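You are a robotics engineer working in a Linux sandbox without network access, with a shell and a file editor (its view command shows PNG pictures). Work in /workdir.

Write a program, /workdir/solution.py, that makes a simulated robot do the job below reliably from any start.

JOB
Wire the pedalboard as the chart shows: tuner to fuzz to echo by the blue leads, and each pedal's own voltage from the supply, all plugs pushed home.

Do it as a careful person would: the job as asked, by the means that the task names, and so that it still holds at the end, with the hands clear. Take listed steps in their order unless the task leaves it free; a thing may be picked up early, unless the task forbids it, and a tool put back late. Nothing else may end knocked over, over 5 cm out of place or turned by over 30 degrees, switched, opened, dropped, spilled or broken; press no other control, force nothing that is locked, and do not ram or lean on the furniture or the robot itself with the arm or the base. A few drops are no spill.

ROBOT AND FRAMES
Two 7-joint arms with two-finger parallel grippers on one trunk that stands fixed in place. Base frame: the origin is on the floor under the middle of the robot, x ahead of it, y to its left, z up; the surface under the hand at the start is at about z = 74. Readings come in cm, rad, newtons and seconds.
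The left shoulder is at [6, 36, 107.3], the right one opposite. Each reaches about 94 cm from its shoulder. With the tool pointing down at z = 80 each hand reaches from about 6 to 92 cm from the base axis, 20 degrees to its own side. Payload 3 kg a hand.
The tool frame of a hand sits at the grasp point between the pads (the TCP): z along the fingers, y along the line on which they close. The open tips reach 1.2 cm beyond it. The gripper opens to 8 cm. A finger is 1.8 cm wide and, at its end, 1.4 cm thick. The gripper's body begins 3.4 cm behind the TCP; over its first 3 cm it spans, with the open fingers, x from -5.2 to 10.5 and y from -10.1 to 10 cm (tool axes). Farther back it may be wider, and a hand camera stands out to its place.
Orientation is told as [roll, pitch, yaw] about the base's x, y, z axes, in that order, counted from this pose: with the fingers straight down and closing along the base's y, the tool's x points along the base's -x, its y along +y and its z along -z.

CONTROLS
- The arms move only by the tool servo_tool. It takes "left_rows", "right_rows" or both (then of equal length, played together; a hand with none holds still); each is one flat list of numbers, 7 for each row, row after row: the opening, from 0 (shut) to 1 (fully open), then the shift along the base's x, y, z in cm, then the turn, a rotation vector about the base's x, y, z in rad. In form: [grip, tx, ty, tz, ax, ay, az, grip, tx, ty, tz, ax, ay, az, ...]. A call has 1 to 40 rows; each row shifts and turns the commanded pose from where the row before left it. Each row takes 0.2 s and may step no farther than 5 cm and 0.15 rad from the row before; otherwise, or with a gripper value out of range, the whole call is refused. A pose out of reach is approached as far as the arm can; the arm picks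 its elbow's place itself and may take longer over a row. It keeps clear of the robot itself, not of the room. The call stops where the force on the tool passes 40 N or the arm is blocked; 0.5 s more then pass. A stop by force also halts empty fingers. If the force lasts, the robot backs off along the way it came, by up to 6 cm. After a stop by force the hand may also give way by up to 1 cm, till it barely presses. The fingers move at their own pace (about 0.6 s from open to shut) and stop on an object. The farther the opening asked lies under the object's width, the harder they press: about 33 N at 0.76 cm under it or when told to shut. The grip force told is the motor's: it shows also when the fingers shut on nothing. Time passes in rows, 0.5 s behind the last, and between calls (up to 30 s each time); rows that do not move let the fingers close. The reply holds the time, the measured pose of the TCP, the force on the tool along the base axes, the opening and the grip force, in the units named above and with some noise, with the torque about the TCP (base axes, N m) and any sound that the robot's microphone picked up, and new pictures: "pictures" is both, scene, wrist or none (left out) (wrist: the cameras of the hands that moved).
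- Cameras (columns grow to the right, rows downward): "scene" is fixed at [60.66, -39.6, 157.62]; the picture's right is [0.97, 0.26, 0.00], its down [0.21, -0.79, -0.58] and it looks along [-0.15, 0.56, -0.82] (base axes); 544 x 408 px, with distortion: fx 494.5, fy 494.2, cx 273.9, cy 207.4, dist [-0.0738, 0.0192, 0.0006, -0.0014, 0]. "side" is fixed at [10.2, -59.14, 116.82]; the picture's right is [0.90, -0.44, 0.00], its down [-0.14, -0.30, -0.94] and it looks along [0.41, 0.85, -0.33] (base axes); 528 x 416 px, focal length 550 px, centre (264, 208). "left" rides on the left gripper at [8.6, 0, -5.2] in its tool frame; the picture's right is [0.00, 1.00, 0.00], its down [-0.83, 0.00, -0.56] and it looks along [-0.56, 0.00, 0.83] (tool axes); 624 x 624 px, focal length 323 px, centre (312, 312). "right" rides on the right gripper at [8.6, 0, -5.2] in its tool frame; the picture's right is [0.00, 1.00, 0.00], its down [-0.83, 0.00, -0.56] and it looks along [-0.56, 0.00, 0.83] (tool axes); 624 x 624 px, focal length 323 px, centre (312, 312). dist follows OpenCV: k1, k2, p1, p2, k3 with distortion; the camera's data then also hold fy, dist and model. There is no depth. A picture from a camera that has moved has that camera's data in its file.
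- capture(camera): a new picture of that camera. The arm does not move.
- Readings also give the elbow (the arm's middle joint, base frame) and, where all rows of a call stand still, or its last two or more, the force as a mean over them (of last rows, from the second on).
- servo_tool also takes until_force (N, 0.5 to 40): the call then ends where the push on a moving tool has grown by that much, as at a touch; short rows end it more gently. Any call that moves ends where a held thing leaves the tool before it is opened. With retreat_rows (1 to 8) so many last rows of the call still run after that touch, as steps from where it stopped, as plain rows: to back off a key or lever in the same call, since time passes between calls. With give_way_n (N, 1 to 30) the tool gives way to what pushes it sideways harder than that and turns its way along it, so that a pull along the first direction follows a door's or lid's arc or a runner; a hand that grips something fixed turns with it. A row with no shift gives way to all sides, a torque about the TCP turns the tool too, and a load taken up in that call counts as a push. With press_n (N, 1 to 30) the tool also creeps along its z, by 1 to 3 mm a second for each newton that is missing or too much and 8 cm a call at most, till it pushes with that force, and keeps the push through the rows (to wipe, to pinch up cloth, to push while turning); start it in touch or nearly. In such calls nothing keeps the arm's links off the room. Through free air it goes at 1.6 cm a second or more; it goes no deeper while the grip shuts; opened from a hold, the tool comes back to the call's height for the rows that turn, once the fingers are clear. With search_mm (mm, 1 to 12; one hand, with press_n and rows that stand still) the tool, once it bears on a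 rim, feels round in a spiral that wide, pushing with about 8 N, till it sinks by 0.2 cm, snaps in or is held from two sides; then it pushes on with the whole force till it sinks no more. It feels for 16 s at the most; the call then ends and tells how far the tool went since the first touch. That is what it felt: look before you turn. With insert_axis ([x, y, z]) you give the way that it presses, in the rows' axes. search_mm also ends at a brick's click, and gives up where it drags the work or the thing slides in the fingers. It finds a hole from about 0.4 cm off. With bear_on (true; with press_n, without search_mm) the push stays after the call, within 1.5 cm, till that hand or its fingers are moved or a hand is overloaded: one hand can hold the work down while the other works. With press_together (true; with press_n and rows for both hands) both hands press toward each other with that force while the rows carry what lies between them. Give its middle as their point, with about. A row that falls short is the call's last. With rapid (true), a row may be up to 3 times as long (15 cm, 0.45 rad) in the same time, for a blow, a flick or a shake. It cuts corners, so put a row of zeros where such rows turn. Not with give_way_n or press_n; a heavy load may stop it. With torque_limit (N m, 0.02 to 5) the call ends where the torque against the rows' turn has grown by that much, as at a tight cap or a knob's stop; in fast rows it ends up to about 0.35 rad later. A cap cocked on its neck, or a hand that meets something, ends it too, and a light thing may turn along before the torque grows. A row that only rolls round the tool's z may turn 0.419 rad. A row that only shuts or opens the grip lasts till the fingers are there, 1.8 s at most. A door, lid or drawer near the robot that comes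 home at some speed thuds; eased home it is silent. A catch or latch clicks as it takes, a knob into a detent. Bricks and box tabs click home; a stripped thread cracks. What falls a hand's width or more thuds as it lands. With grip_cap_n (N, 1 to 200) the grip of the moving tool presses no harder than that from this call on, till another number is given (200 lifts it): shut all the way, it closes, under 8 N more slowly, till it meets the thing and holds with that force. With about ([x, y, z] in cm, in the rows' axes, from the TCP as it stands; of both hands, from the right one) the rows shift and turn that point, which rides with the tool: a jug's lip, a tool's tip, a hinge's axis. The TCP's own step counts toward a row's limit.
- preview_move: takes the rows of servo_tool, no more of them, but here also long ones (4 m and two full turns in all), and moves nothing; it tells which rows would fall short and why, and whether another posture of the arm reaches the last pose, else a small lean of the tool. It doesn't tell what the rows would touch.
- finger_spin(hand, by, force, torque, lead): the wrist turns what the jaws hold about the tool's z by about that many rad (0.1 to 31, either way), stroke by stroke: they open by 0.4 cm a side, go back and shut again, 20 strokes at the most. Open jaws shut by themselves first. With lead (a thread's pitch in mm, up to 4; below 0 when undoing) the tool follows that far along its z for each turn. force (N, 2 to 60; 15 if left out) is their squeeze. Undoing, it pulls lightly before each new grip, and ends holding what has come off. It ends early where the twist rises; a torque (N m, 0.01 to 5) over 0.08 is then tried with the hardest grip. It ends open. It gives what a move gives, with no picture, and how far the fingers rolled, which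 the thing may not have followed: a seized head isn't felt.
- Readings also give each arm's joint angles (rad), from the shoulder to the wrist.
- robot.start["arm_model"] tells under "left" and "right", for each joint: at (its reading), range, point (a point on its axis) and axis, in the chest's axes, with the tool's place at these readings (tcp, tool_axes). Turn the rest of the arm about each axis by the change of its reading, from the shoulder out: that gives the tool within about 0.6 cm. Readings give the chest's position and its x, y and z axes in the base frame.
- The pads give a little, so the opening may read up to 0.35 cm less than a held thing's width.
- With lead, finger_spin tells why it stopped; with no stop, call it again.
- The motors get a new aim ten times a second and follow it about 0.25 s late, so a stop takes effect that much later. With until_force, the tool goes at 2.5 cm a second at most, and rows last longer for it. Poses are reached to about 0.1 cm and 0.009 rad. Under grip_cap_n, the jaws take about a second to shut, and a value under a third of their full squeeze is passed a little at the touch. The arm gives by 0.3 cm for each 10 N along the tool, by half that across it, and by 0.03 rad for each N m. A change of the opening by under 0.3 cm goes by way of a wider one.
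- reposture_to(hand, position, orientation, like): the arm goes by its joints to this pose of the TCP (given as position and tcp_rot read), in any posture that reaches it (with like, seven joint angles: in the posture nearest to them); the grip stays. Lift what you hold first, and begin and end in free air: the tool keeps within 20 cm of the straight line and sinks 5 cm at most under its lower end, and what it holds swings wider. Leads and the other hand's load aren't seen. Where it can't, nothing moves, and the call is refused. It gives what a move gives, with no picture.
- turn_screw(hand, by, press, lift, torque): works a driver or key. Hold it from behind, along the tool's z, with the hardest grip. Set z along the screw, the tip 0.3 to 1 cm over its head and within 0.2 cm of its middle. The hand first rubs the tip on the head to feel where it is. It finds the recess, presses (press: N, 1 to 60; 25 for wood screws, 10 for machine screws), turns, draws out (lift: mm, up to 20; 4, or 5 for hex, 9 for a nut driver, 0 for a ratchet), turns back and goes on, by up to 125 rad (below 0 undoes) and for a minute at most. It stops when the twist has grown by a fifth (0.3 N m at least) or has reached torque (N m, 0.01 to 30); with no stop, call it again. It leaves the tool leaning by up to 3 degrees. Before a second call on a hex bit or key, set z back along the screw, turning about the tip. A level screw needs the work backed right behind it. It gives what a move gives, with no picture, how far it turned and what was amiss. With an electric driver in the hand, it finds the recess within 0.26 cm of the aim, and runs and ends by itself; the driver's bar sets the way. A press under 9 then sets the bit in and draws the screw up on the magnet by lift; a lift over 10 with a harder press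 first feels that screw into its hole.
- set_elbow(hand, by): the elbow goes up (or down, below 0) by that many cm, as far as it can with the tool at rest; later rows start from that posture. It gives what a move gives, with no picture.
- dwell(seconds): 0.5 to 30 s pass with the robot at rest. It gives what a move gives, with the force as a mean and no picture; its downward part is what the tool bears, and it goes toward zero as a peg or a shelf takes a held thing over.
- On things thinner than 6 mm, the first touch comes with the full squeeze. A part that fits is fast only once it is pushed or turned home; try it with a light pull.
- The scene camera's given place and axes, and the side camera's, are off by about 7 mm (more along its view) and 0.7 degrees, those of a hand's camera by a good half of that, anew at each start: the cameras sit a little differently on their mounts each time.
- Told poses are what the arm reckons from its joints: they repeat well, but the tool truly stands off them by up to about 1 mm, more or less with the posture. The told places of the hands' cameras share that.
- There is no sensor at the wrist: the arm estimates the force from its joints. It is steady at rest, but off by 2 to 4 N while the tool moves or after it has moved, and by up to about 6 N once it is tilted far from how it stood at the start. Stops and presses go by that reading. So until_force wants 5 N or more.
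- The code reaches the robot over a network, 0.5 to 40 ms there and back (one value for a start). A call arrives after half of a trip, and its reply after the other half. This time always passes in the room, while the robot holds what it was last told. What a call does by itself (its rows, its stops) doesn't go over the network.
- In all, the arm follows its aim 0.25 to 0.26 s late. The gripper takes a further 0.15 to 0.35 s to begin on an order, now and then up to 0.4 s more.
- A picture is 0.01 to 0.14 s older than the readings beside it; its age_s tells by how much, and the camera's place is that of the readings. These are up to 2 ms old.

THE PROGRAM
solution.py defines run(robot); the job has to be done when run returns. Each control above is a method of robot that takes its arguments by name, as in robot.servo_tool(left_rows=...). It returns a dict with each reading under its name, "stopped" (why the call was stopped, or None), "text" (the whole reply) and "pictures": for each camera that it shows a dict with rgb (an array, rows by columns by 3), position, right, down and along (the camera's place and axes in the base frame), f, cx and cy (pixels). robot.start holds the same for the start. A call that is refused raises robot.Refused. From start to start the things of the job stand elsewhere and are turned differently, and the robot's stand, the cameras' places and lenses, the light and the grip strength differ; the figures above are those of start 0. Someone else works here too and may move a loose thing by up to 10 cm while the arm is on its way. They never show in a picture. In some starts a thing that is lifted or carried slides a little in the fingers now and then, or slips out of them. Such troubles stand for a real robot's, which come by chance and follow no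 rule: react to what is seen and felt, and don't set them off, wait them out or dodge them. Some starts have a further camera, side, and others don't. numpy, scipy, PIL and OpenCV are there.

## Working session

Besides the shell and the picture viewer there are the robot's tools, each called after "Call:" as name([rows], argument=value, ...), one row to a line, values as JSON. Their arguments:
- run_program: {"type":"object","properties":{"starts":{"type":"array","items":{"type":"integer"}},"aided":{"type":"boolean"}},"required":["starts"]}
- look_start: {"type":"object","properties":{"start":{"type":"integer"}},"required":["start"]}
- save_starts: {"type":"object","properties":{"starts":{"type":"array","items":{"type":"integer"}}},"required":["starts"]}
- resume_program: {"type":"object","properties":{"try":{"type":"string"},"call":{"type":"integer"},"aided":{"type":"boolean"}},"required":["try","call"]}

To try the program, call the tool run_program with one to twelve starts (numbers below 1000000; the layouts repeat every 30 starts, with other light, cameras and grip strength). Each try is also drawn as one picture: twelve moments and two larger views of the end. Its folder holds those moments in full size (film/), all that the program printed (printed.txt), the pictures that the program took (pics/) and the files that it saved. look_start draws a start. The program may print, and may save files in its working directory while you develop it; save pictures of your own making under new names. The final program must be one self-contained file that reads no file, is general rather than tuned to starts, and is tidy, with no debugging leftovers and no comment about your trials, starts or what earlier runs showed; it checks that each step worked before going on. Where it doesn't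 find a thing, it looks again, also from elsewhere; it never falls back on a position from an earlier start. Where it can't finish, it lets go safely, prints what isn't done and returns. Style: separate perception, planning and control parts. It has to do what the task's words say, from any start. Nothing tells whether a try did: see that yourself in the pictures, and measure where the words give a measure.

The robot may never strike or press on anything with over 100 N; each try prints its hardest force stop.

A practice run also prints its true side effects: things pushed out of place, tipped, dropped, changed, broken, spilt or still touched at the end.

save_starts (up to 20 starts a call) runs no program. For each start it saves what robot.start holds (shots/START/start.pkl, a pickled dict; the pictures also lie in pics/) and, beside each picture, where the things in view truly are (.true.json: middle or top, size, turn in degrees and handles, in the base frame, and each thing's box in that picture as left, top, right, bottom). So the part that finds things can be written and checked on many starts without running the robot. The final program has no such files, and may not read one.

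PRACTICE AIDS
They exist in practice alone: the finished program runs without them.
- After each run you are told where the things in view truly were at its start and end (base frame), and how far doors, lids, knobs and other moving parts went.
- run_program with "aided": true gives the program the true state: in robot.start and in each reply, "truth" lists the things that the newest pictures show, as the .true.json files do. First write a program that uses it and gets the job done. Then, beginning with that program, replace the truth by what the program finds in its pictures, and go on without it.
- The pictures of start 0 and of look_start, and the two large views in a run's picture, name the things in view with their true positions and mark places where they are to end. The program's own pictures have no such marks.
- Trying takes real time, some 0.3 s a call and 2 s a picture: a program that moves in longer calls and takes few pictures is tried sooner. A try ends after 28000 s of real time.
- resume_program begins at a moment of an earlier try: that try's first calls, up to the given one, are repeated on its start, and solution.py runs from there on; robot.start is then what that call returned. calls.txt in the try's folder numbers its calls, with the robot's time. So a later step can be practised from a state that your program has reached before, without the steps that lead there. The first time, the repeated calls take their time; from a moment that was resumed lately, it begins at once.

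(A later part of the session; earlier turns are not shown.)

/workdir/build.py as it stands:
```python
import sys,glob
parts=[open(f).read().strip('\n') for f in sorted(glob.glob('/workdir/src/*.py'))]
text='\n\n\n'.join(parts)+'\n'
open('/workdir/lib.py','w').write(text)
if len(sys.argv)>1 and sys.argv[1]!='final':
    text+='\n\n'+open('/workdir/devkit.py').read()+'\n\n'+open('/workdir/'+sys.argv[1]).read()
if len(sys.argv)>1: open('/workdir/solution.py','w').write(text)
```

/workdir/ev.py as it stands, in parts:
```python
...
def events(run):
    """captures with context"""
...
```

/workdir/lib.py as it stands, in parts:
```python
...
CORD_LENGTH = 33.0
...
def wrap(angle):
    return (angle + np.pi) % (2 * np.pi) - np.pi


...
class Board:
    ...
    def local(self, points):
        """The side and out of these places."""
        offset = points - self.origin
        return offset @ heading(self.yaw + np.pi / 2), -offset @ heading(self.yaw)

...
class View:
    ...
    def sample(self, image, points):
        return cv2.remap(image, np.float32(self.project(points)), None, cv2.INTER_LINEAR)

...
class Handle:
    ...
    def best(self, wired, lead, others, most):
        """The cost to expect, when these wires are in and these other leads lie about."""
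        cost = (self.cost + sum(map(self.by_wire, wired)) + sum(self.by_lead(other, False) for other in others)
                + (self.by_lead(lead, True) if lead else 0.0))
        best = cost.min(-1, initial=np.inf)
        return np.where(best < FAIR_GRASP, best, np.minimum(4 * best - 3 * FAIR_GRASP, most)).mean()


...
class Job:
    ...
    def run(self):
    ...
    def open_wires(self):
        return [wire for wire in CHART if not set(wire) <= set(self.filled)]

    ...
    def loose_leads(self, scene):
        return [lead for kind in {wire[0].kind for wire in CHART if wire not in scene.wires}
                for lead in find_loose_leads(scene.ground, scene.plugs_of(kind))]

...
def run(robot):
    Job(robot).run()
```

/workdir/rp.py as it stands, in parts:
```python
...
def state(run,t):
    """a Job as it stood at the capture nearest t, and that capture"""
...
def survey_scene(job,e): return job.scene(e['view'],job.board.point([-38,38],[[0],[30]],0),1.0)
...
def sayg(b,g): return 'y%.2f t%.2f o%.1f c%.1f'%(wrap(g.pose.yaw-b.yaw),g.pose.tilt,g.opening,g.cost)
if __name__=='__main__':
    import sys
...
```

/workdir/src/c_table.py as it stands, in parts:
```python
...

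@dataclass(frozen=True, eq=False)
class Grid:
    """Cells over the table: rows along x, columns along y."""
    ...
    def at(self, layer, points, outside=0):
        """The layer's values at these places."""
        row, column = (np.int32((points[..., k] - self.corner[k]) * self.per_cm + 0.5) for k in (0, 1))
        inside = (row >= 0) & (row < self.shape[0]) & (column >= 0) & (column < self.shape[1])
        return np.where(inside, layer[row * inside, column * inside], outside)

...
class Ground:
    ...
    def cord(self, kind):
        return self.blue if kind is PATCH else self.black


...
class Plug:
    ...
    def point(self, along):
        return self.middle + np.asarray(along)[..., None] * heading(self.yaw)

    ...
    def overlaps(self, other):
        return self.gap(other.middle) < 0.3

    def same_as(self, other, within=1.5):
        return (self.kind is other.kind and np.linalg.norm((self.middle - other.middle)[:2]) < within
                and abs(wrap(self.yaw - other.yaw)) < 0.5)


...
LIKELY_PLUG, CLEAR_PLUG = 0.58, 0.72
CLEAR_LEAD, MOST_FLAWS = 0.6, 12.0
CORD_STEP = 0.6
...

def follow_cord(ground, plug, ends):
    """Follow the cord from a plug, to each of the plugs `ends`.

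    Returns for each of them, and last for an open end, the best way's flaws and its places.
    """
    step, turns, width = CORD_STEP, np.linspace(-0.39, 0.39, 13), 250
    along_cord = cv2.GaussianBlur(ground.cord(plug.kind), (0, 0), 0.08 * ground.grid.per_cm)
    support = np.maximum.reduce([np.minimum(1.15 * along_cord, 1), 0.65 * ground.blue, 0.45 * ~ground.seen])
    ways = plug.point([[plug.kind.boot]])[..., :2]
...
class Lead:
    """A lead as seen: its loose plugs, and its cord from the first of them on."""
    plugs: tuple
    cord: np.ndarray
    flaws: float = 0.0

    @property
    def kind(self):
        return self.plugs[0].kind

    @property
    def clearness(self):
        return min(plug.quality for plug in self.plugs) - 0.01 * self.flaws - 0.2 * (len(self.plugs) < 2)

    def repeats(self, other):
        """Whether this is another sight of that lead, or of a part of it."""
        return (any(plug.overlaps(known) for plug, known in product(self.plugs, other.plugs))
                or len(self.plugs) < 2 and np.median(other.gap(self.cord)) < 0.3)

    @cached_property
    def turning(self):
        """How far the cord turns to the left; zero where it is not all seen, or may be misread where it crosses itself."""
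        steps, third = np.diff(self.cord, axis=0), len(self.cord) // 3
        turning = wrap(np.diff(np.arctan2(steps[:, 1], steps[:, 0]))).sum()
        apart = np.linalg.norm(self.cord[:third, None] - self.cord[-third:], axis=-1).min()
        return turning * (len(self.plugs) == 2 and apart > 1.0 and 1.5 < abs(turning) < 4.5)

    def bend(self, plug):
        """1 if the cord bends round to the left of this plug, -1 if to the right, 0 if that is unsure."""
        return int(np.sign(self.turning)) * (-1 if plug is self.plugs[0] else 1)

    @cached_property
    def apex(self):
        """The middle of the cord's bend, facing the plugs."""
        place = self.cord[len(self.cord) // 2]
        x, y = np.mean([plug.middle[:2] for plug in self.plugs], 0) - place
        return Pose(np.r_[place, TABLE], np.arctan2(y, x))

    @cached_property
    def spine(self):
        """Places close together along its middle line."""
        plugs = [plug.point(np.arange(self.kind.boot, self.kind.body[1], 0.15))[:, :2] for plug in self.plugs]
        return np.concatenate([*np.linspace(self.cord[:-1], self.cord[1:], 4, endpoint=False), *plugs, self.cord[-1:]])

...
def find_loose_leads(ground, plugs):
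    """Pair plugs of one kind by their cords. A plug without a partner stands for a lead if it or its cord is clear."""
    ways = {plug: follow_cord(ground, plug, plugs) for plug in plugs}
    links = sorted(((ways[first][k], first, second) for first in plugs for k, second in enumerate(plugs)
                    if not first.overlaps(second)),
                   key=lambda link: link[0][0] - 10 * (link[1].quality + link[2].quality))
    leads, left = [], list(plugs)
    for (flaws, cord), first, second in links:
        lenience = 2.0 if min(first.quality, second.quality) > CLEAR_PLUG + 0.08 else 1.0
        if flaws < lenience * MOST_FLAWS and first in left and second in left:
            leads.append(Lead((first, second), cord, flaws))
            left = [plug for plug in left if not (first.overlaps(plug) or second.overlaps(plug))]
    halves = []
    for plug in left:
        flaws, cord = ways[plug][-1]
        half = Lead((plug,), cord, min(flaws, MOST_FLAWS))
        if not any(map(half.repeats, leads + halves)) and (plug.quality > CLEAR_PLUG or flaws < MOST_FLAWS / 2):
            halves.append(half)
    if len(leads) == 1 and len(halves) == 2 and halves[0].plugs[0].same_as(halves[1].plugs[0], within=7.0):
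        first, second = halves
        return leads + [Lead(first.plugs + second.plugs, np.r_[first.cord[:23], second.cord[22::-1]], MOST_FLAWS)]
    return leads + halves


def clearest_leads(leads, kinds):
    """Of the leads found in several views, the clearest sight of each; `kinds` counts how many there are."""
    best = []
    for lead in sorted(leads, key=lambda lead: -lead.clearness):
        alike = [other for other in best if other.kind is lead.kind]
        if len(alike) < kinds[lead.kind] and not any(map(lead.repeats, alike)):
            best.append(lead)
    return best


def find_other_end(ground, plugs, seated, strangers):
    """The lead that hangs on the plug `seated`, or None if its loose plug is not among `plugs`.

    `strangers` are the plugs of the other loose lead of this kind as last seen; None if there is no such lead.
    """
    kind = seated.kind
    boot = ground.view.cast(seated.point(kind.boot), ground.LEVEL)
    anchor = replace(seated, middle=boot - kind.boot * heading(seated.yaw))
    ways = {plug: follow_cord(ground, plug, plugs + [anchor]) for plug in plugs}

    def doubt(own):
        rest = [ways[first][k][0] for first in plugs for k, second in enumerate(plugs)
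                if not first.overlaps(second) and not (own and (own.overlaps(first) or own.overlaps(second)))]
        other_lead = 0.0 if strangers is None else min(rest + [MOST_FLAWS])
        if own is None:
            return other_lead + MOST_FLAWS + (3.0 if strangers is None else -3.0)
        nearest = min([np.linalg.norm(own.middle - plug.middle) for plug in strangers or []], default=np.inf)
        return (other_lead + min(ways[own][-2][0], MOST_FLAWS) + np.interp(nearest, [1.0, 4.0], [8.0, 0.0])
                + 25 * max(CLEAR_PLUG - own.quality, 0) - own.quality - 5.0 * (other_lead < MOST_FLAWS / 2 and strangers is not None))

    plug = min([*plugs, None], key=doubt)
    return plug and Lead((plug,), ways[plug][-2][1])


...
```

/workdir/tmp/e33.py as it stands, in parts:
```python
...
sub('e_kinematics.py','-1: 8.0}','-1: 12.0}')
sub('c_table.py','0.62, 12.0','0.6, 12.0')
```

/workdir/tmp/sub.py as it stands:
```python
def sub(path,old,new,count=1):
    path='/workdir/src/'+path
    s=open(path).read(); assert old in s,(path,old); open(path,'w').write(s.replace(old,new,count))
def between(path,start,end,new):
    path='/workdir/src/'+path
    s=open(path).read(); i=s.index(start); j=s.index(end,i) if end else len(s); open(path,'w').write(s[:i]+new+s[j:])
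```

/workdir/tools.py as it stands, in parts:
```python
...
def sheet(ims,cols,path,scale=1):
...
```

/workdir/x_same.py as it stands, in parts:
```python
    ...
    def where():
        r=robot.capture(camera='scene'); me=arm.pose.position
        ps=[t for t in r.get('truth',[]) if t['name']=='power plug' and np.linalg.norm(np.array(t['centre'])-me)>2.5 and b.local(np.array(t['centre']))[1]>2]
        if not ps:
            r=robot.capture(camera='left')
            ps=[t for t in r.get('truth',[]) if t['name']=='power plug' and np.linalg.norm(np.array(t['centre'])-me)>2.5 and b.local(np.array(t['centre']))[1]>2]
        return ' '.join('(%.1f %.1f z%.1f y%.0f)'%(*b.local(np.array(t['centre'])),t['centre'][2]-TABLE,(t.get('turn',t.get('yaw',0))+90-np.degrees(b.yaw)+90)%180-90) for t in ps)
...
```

View /workdir/tmp/a.png

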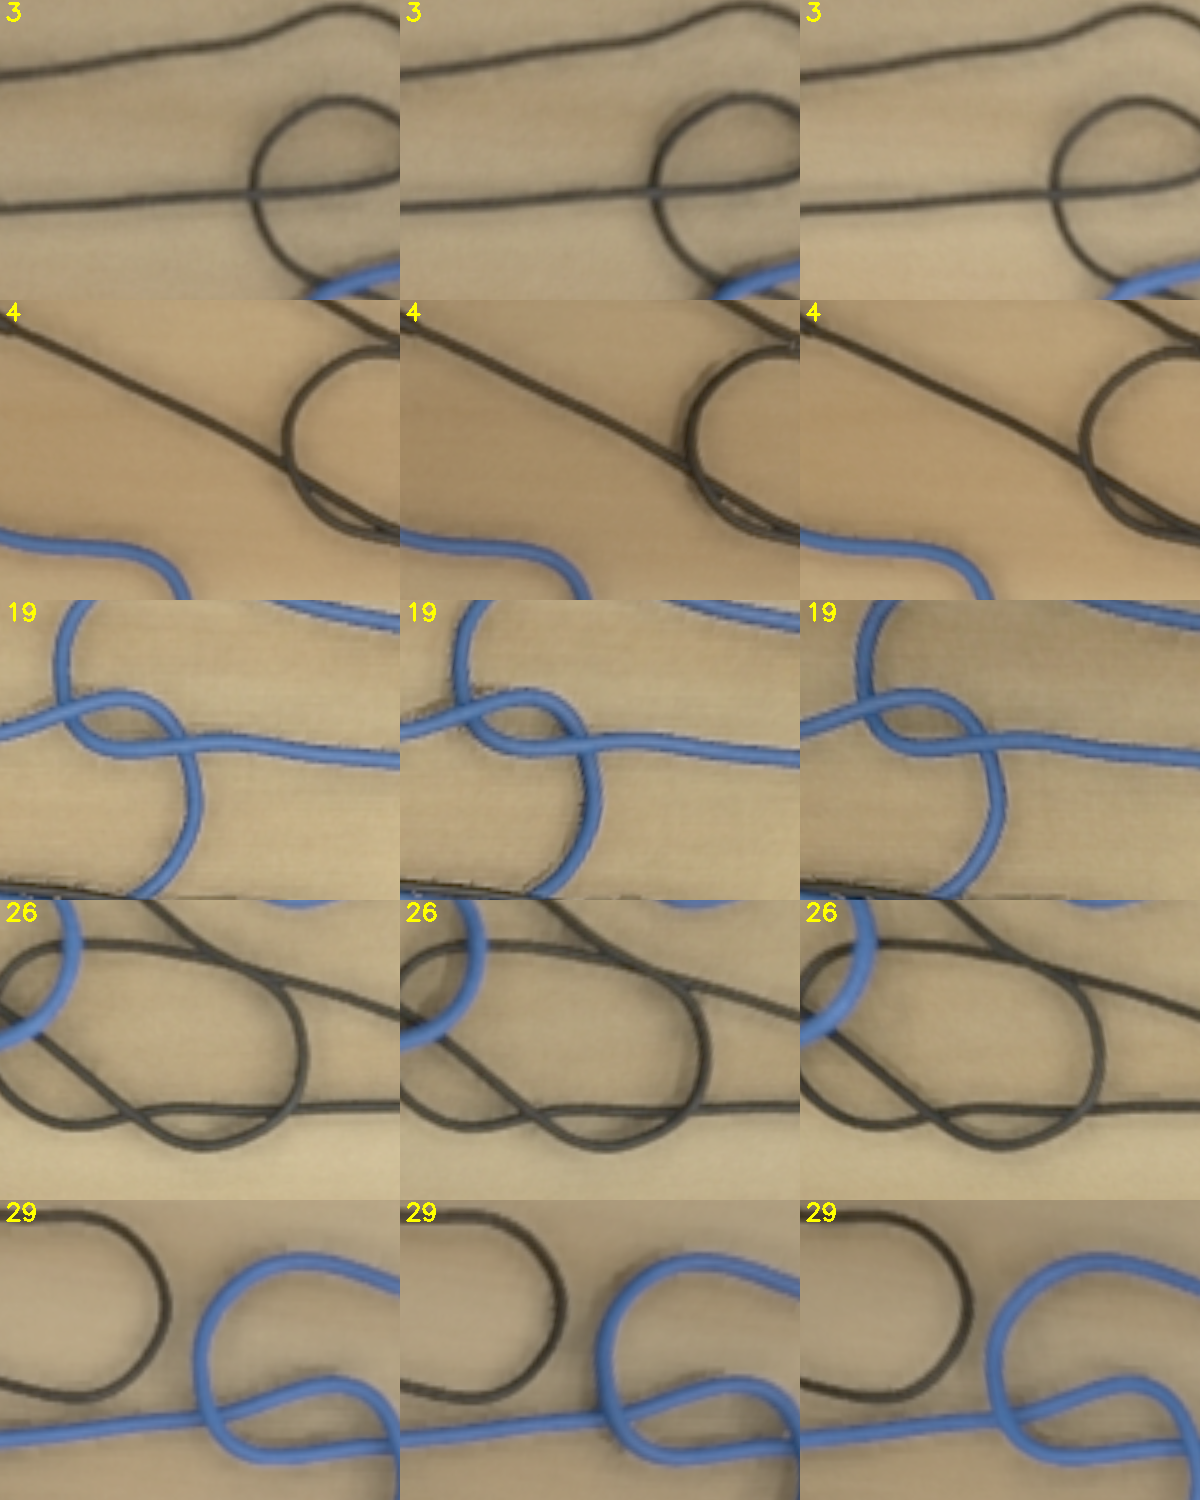

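```bash
cd /workdir && cp -r src tmp/src_032 && cat > tmp/e1.py <<'E'
import sys; sys.path.insert(0,'/workdir/tmp')
from sub import *
between('c_table.py','def follow_cord(','@dataclass(frozen=True, eq=False)\nclass Lead','''# A way that a cord may run, and by how much it is better than the best one that turns the other way round.
Way = namedtuple("Way", "flaws cord margin")


def follow_cord(ground, plug, ends):
    """Follow the cord from a plug. Returns the best Way to each of the plugs `ends`, and under None to an open end."""
    step, turns, width = CORD_STEP, np.linspace(-0.39, 0.39, 13), 250
    along_cord = cv2.GaussianBlur(ground.cord(plug.kind), (0, 0), 0.08 * ground.grid.per_cm)
    support = np.maximum.reduce([np.minimum(1.15 * along_cord, 1), 0.65 * ground.blue, 0.45 * ~ground.seen])
    ways, start = plug.point([[plug.kind.boot]])[..., :2], plug.yaw + np.pi
    angles, bends, flaws = np.array([start]), np.zeros(1), np.zeros(1)
    found = {end: [(np.inf, None)] * 2 for end in (*ends, None)}
    for length in np.arange(step, CORD_LENGTH + 5, step):
        parent, turn = np.repeat(np.arange(len(ways)), len(turns)), np.tile(turns, len(ways))
        angles = angles[parent] + turn
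        heads = ways[parent, -1] + step * np.c_[np.cos(angles), np.sin(angles)]
        flaws = (flaws[parent] + step * (1 - ground.grid.at(support, heads, 0.45))
                 + 2.0 * (turn - bends[parent]) ** 2 + 0.7 * turn ** 2)
        order = flaws.argsort()
        cells = np.int64(np.c_[heads[order] / 0.2, angles[order] / 0.15]) @ [1 << 32, 1 << 16, 1]
        keep = order[np.sort(np.unique(cells, return_index=True)[1])[:width]]
        ways = np.concatenate([ways[parent[keep]], heads[keep, None]], 1)
        angles, bends, flaws = angles[keep], turn[keep], flaws[keep]
        totals = {end: (flaws + 2 * np.hypot(*(ways[:, -1] - end.point(end.kind.boot)[:2]).T)
                        + 4 * (1 - np.cos(angles - end.yaw)) + max(abs(length - CORD_LENGTH) - 2, 0)) for end in ends}
        if 0 < CORD_LENGTH - length <= step:
            totals[None] = flaws
        for (end, total), leftward in product(totals.items(), (False, True)):
            total = np.where((angles > start) == leftward, total, np.inf)
            if total.min() < found[end][leftward][0]:
                found[end][leftward] = total.min(), ways[total.argmin()]
    ranked = {end: sorted(pair, key=lambda way: way[0]) for end, pair in found.items()}
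    return {end: Way(*best, other[0] - best[0]) for end, (best, other) in ranked.items()}


''')
sub('c_table.py','''    flaws: float = 0.0

    @property
    def kind''','''    flaws: float = 0.0
    margin: float = np.inf

    @property
    def kind''')
between('c_table.py','    @cached_property\n    def turning','    @cached_property\n    def apex','''    @cached_property
    def turning(self):
        """How far the cord turns to the left."""
        steps = np.diff(self.cord, axis=0)
        return wrap(np.diff(np.arctan2(steps[:, 1], steps[:, 0]))).sum()

    @cached_property
    def doubt(self):
        """The chance that the cord turns the other way: it may be misread where it is hidden or crosses itself."""
        return max(np.interp(self.margin, [0.0, 0.6], [0.5, 0.0]), 0.15 * (len(self.plugs) < 2),
                   np.interp(abs(self.turning), [0.5, 2.0, 4.3, 5.5], [0.5, 0.0, 0.0, 0.5]))

    def bend(self, plug):
        """1 if the cord bends round to the left of this plug, -1 if to the right."""
        return -1 if (self.turning > 0) == (plug is self.plugs[0]) else 1

''')
between('c_table.py','    links = sorted(((ways','def clearest_leads','''    links = sorted(((first, second) for first, second in product(plugs, plugs) if not first.overlaps(second)),
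                   key=lambda link: ways[link[0]][link[1]].flaws - 10 * (link[0].quality + link[1].quality))
    leads, left = [], list(plugs)
    for first, second in links:
        way, lenience = ways[first][second], 2.0 if min(first.quality, second.quality) > CLEAR_PLUG + 0.08 else 1.0
        if way.flaws < lenience * MOST_FLAWS and first in left and second in left:
            leads.append(Lead((first, second), way.cord, way.flaws, min(way.margin, ways[second][first].margin)))
            left = [plug for plug in left if not (first.overlaps(plug) or second.overlaps(plug))]
    halves = []
    for plug in left:
        way = ways[plug][None]
        half = Lead((plug,), way.cord, min(way.flaws, MOST_FLAWS), way.margin)
        if not any(map(half.repeats, leads + halves)) and (plug.quality > CLEAR_PLUG or way.flaws < MOST_FLAWS / 2):
            halves.append(half)
    if len(leads) == 1 and len(halves) == 2 and halves[0].plugs[0].same_as(halves[1].plugs[0], within=7.0):
        first, second = halves
        return leads + [Lead(first.plugs + second.plugs, np.r_[first.cord[:23], second.cord[22::-1]], MOST_FLAWS)]
    return leads + halves


''')
sub('c_table.py','''        rest = [ways[first][k][0] for first in plugs for k, second in enumerate(plugs)
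''','''        rest = [ways[first][second].flaws for first, second in product(plugs, plugs)
''')
sub('c_table.py','min(ways[own][-2][0], MOST_FLAWS)','min(ways[own][anchor].flaws, MOST_FLAWS)')
sub('c_table.py','ways[plug][-2][1])','ways[plug][anchor].cord)')
E
python tmp/e1.py && python build.py && cat > tmp/bends.py <<'E'
import sys; sys.path.insert(0,'/workdir')
from rp import *
import glob
from multiprocessing import Pool
def one(run):
    b,E,R=events(run); ims=[]; last=-9; seen=[]; stats=[]
    for e in E[3:]:
        if e['pose'].position[2]>100 and abs(b.local(e['pose'].position)[0])<4 and e['t']-last>9:
            last=e['t']; job,_=state(run,e['t']); sc=survey_scene(job,e)
            if any(set(w)&set(job.filled) for w in job.open_wires()): continue
            kinds=Counter(w[0].kind for w in job.open_wires())
            for lead in clearest_leads(job.loose_leads(sc),kinds):
                third=len(lead.cord)//3; apart=np.linalg.norm(lead.cord[:third,None]-lead.cord[-third:],axis=-1).min()
                old=len(lead.plugs)==2 and apart>1 and 1.5<abs(lead.turning)<4.5
                stats.append((old,lead.doubt))
                if (old and lead.doubt<0.1) or any(np.linalg.norm(lead.plugs[0].middle-p.middle)<0.7 for l in seen for p in l.plugs): continue
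                seen.append(lead)
                s,o=b.local(np.insert(lead.spine,2,0,axis=1)); s0,o0=(s.min()+s.max())/2,(o.min()+o.max())/2
                S,O=np.meshgrid(s0+np.arange(14,-14,-0.1),o0+np.arange(-13,13,0.1))
                im=e['view'].sample(e['view'].rgb,b.point(S,O,74.6)); im=np.uint8(255*(im/255)**0.7)
                s,o=b.local(np.insert(lead.cord,2,0,axis=1))
                for k,(x,y) in enumerate(zip((s0+14-s)*10,(o-o0+13)*10)):
                    if k%2==0: cv2.circle(im,(int(x),int(y)),1,(255,int(255*k/len(s)),0),-1)
                cv2.putText(im,'%s:%.0f %s'%(run.replace('start',''),e['t'],'old' if old else ''),(3,14),0,0.5,(255,255,0),1)
                cv2.putText(im,'n%d f%.1f m%.2f t%.1f d%.2f'%(len(lead.plugs),lead.flaws,lead.margin,lead.turning,lead.doubt),(3,254),0,0.5,(255,255,255),1); ims.append(im)
    return ims,stats
if __name__=='__main__':
    runs=[r[5:] for p in sys.argv[1:] for r in sorted(glob.glob('runs/'+p))]
    with Pool(2) as p: res=p.map(one,runs,1)
    st=np.array([s for r in res for s in r[1]]); print(len(st),'old sure',st[:,0].sum(),'now doubt>0.1 of those',(st[st[:,0]>0,1]>0.1).sum())
    ims=[i for r in res for i in r[0]]; print(len(ims)); sheet(ims,7,'tmp/a.png',1.0)
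E
time python tmp/bends.py '03[0-2]_*' '027_*'
```

```text
multiprocessing.pool.RemoteTraceback: 
"""
Traceback (most recent call last):
  File "/workdir/tmp/bends.py", line 12, in one
    for lead in clearest_leads(job.loose_leads(sc),kinds):
                               ~~~~~~~~~~~~~~~^^^^
  File "/workdir/lib.py", line 1745, in loose_leads
    for lead in find_loose_leads(scene.ground, scene.plugs_of(kind))]
                ~~~~~~~~~~~~~~~~^^^^^^^^^^^^^^^^^^^^^^^^^^^^^^^^^^^^
  File "/workdir/lib.py", line 610, in find_loose_leads
    if not any(map(half.repeats, leads + halves)) and (plug.quality > CLEAR_PLUG or way.flaws < MOST_FLAWS / 2):
           ~~~^^^^^^^^^^^^^^^^^^^^^^^^^^^^^^^^^^^
  File "/workdir/lib.py", line 545, in repeats
    or len(self.plugs) < 2 and np.median(other.gap(self.cord)) < 0.3)
                                         ~~~~~~~~~^^^^^^^^^^^
  File "/workdir/lib.py", line 585, in gap
    points = np.insert(points[..., :2], 2, 0.0, axis=-1)
                       ~~~~~~^^^^^^^^^
TypeError: 'NoneType' object is not subscriptable
"""

The above exception was the direct cause of the following exception:

Traceback (most recent call last):
  File "/workdir/tmp/bends.py", line 29, in <module>
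    with Pool(2) as p: res=p.map(one,runs,1)
                           ~~~~~^^^^^^^^^^^^
TypeError: 'NoneType' object is not subscriptable

real	0m19.664s
user	0m33.722s
sys	0m3.407s
```

View /workdir/tmp/a.png

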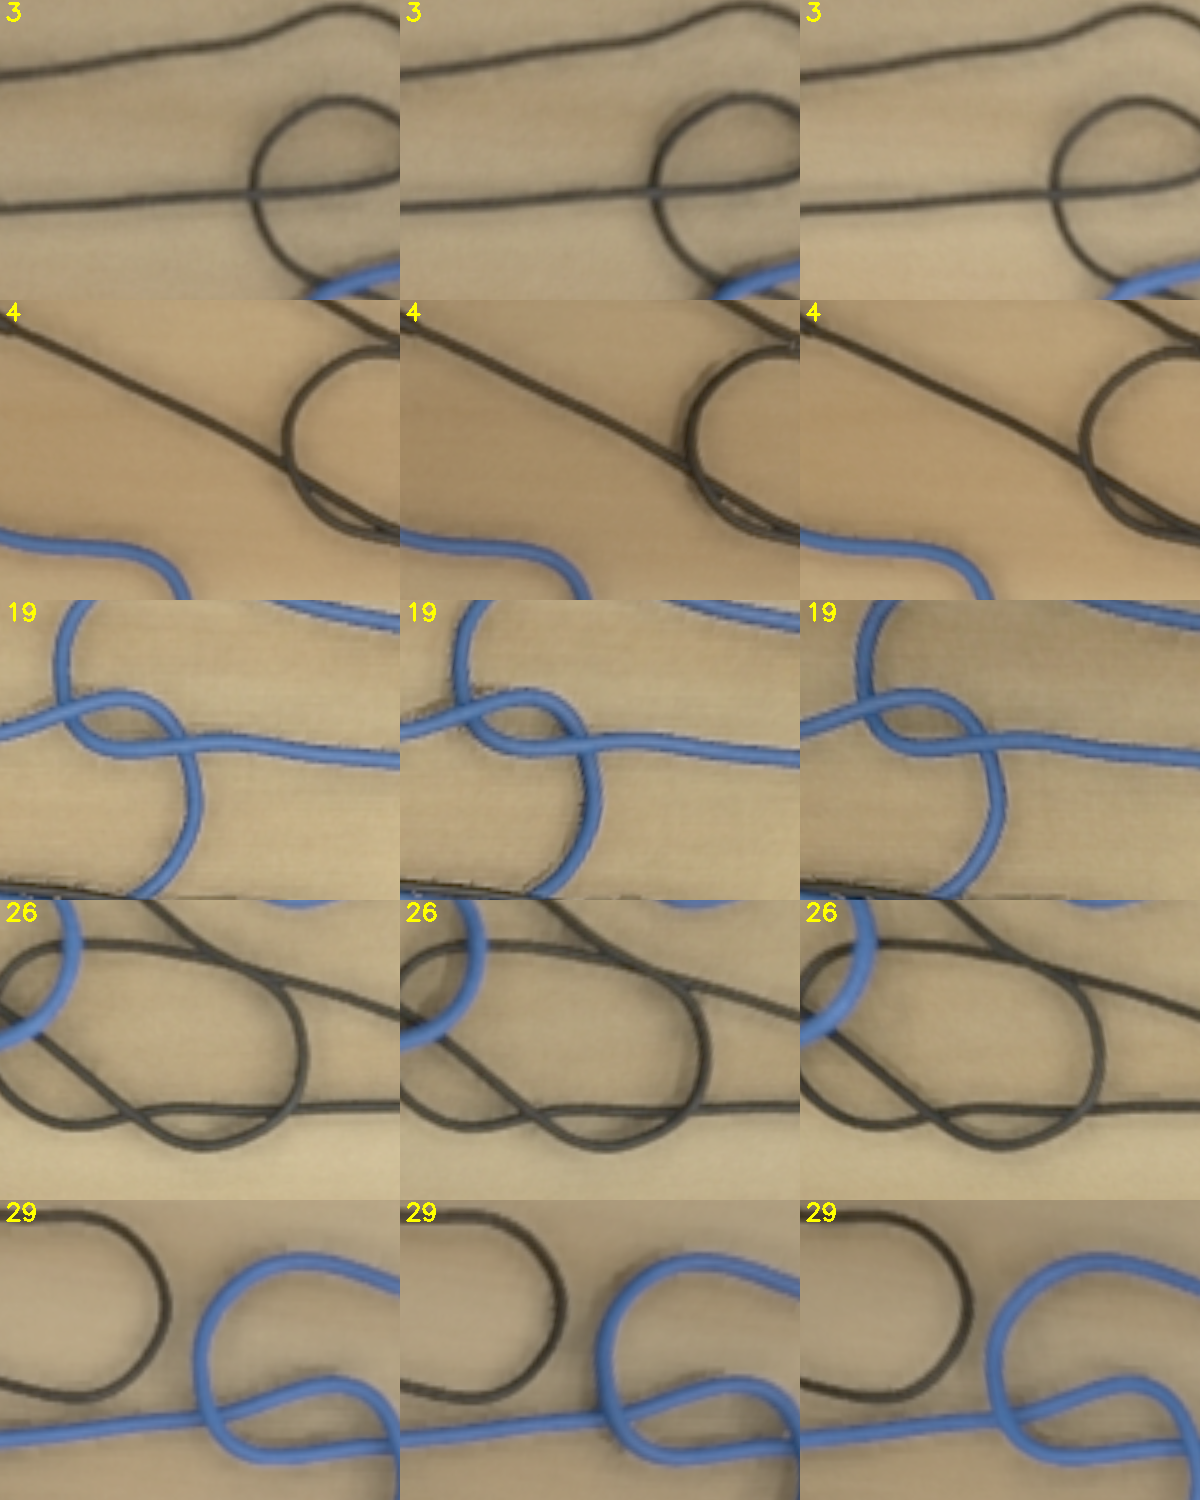

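```bash
cd /workdir && python - <<'E'
import sys; sys.path.insert(0,'/workdir/tmp')
from sub import *
sub('c_table.py','if 0 < CORD_LENGTH - length <= step:','if abs(length + step - CORD_LENGTH) < step / 2:')
E
python build.py && rm tmp/a.png && time python tmp/bends.py '03[0-2]_*' '027_*' 2>&1 | tail -5
```

```text
522 old sure 439.0 now doubt>0.1 of those 5
43
real	1m2.508s
user	1m58.296s
sys	0m2.394s
```

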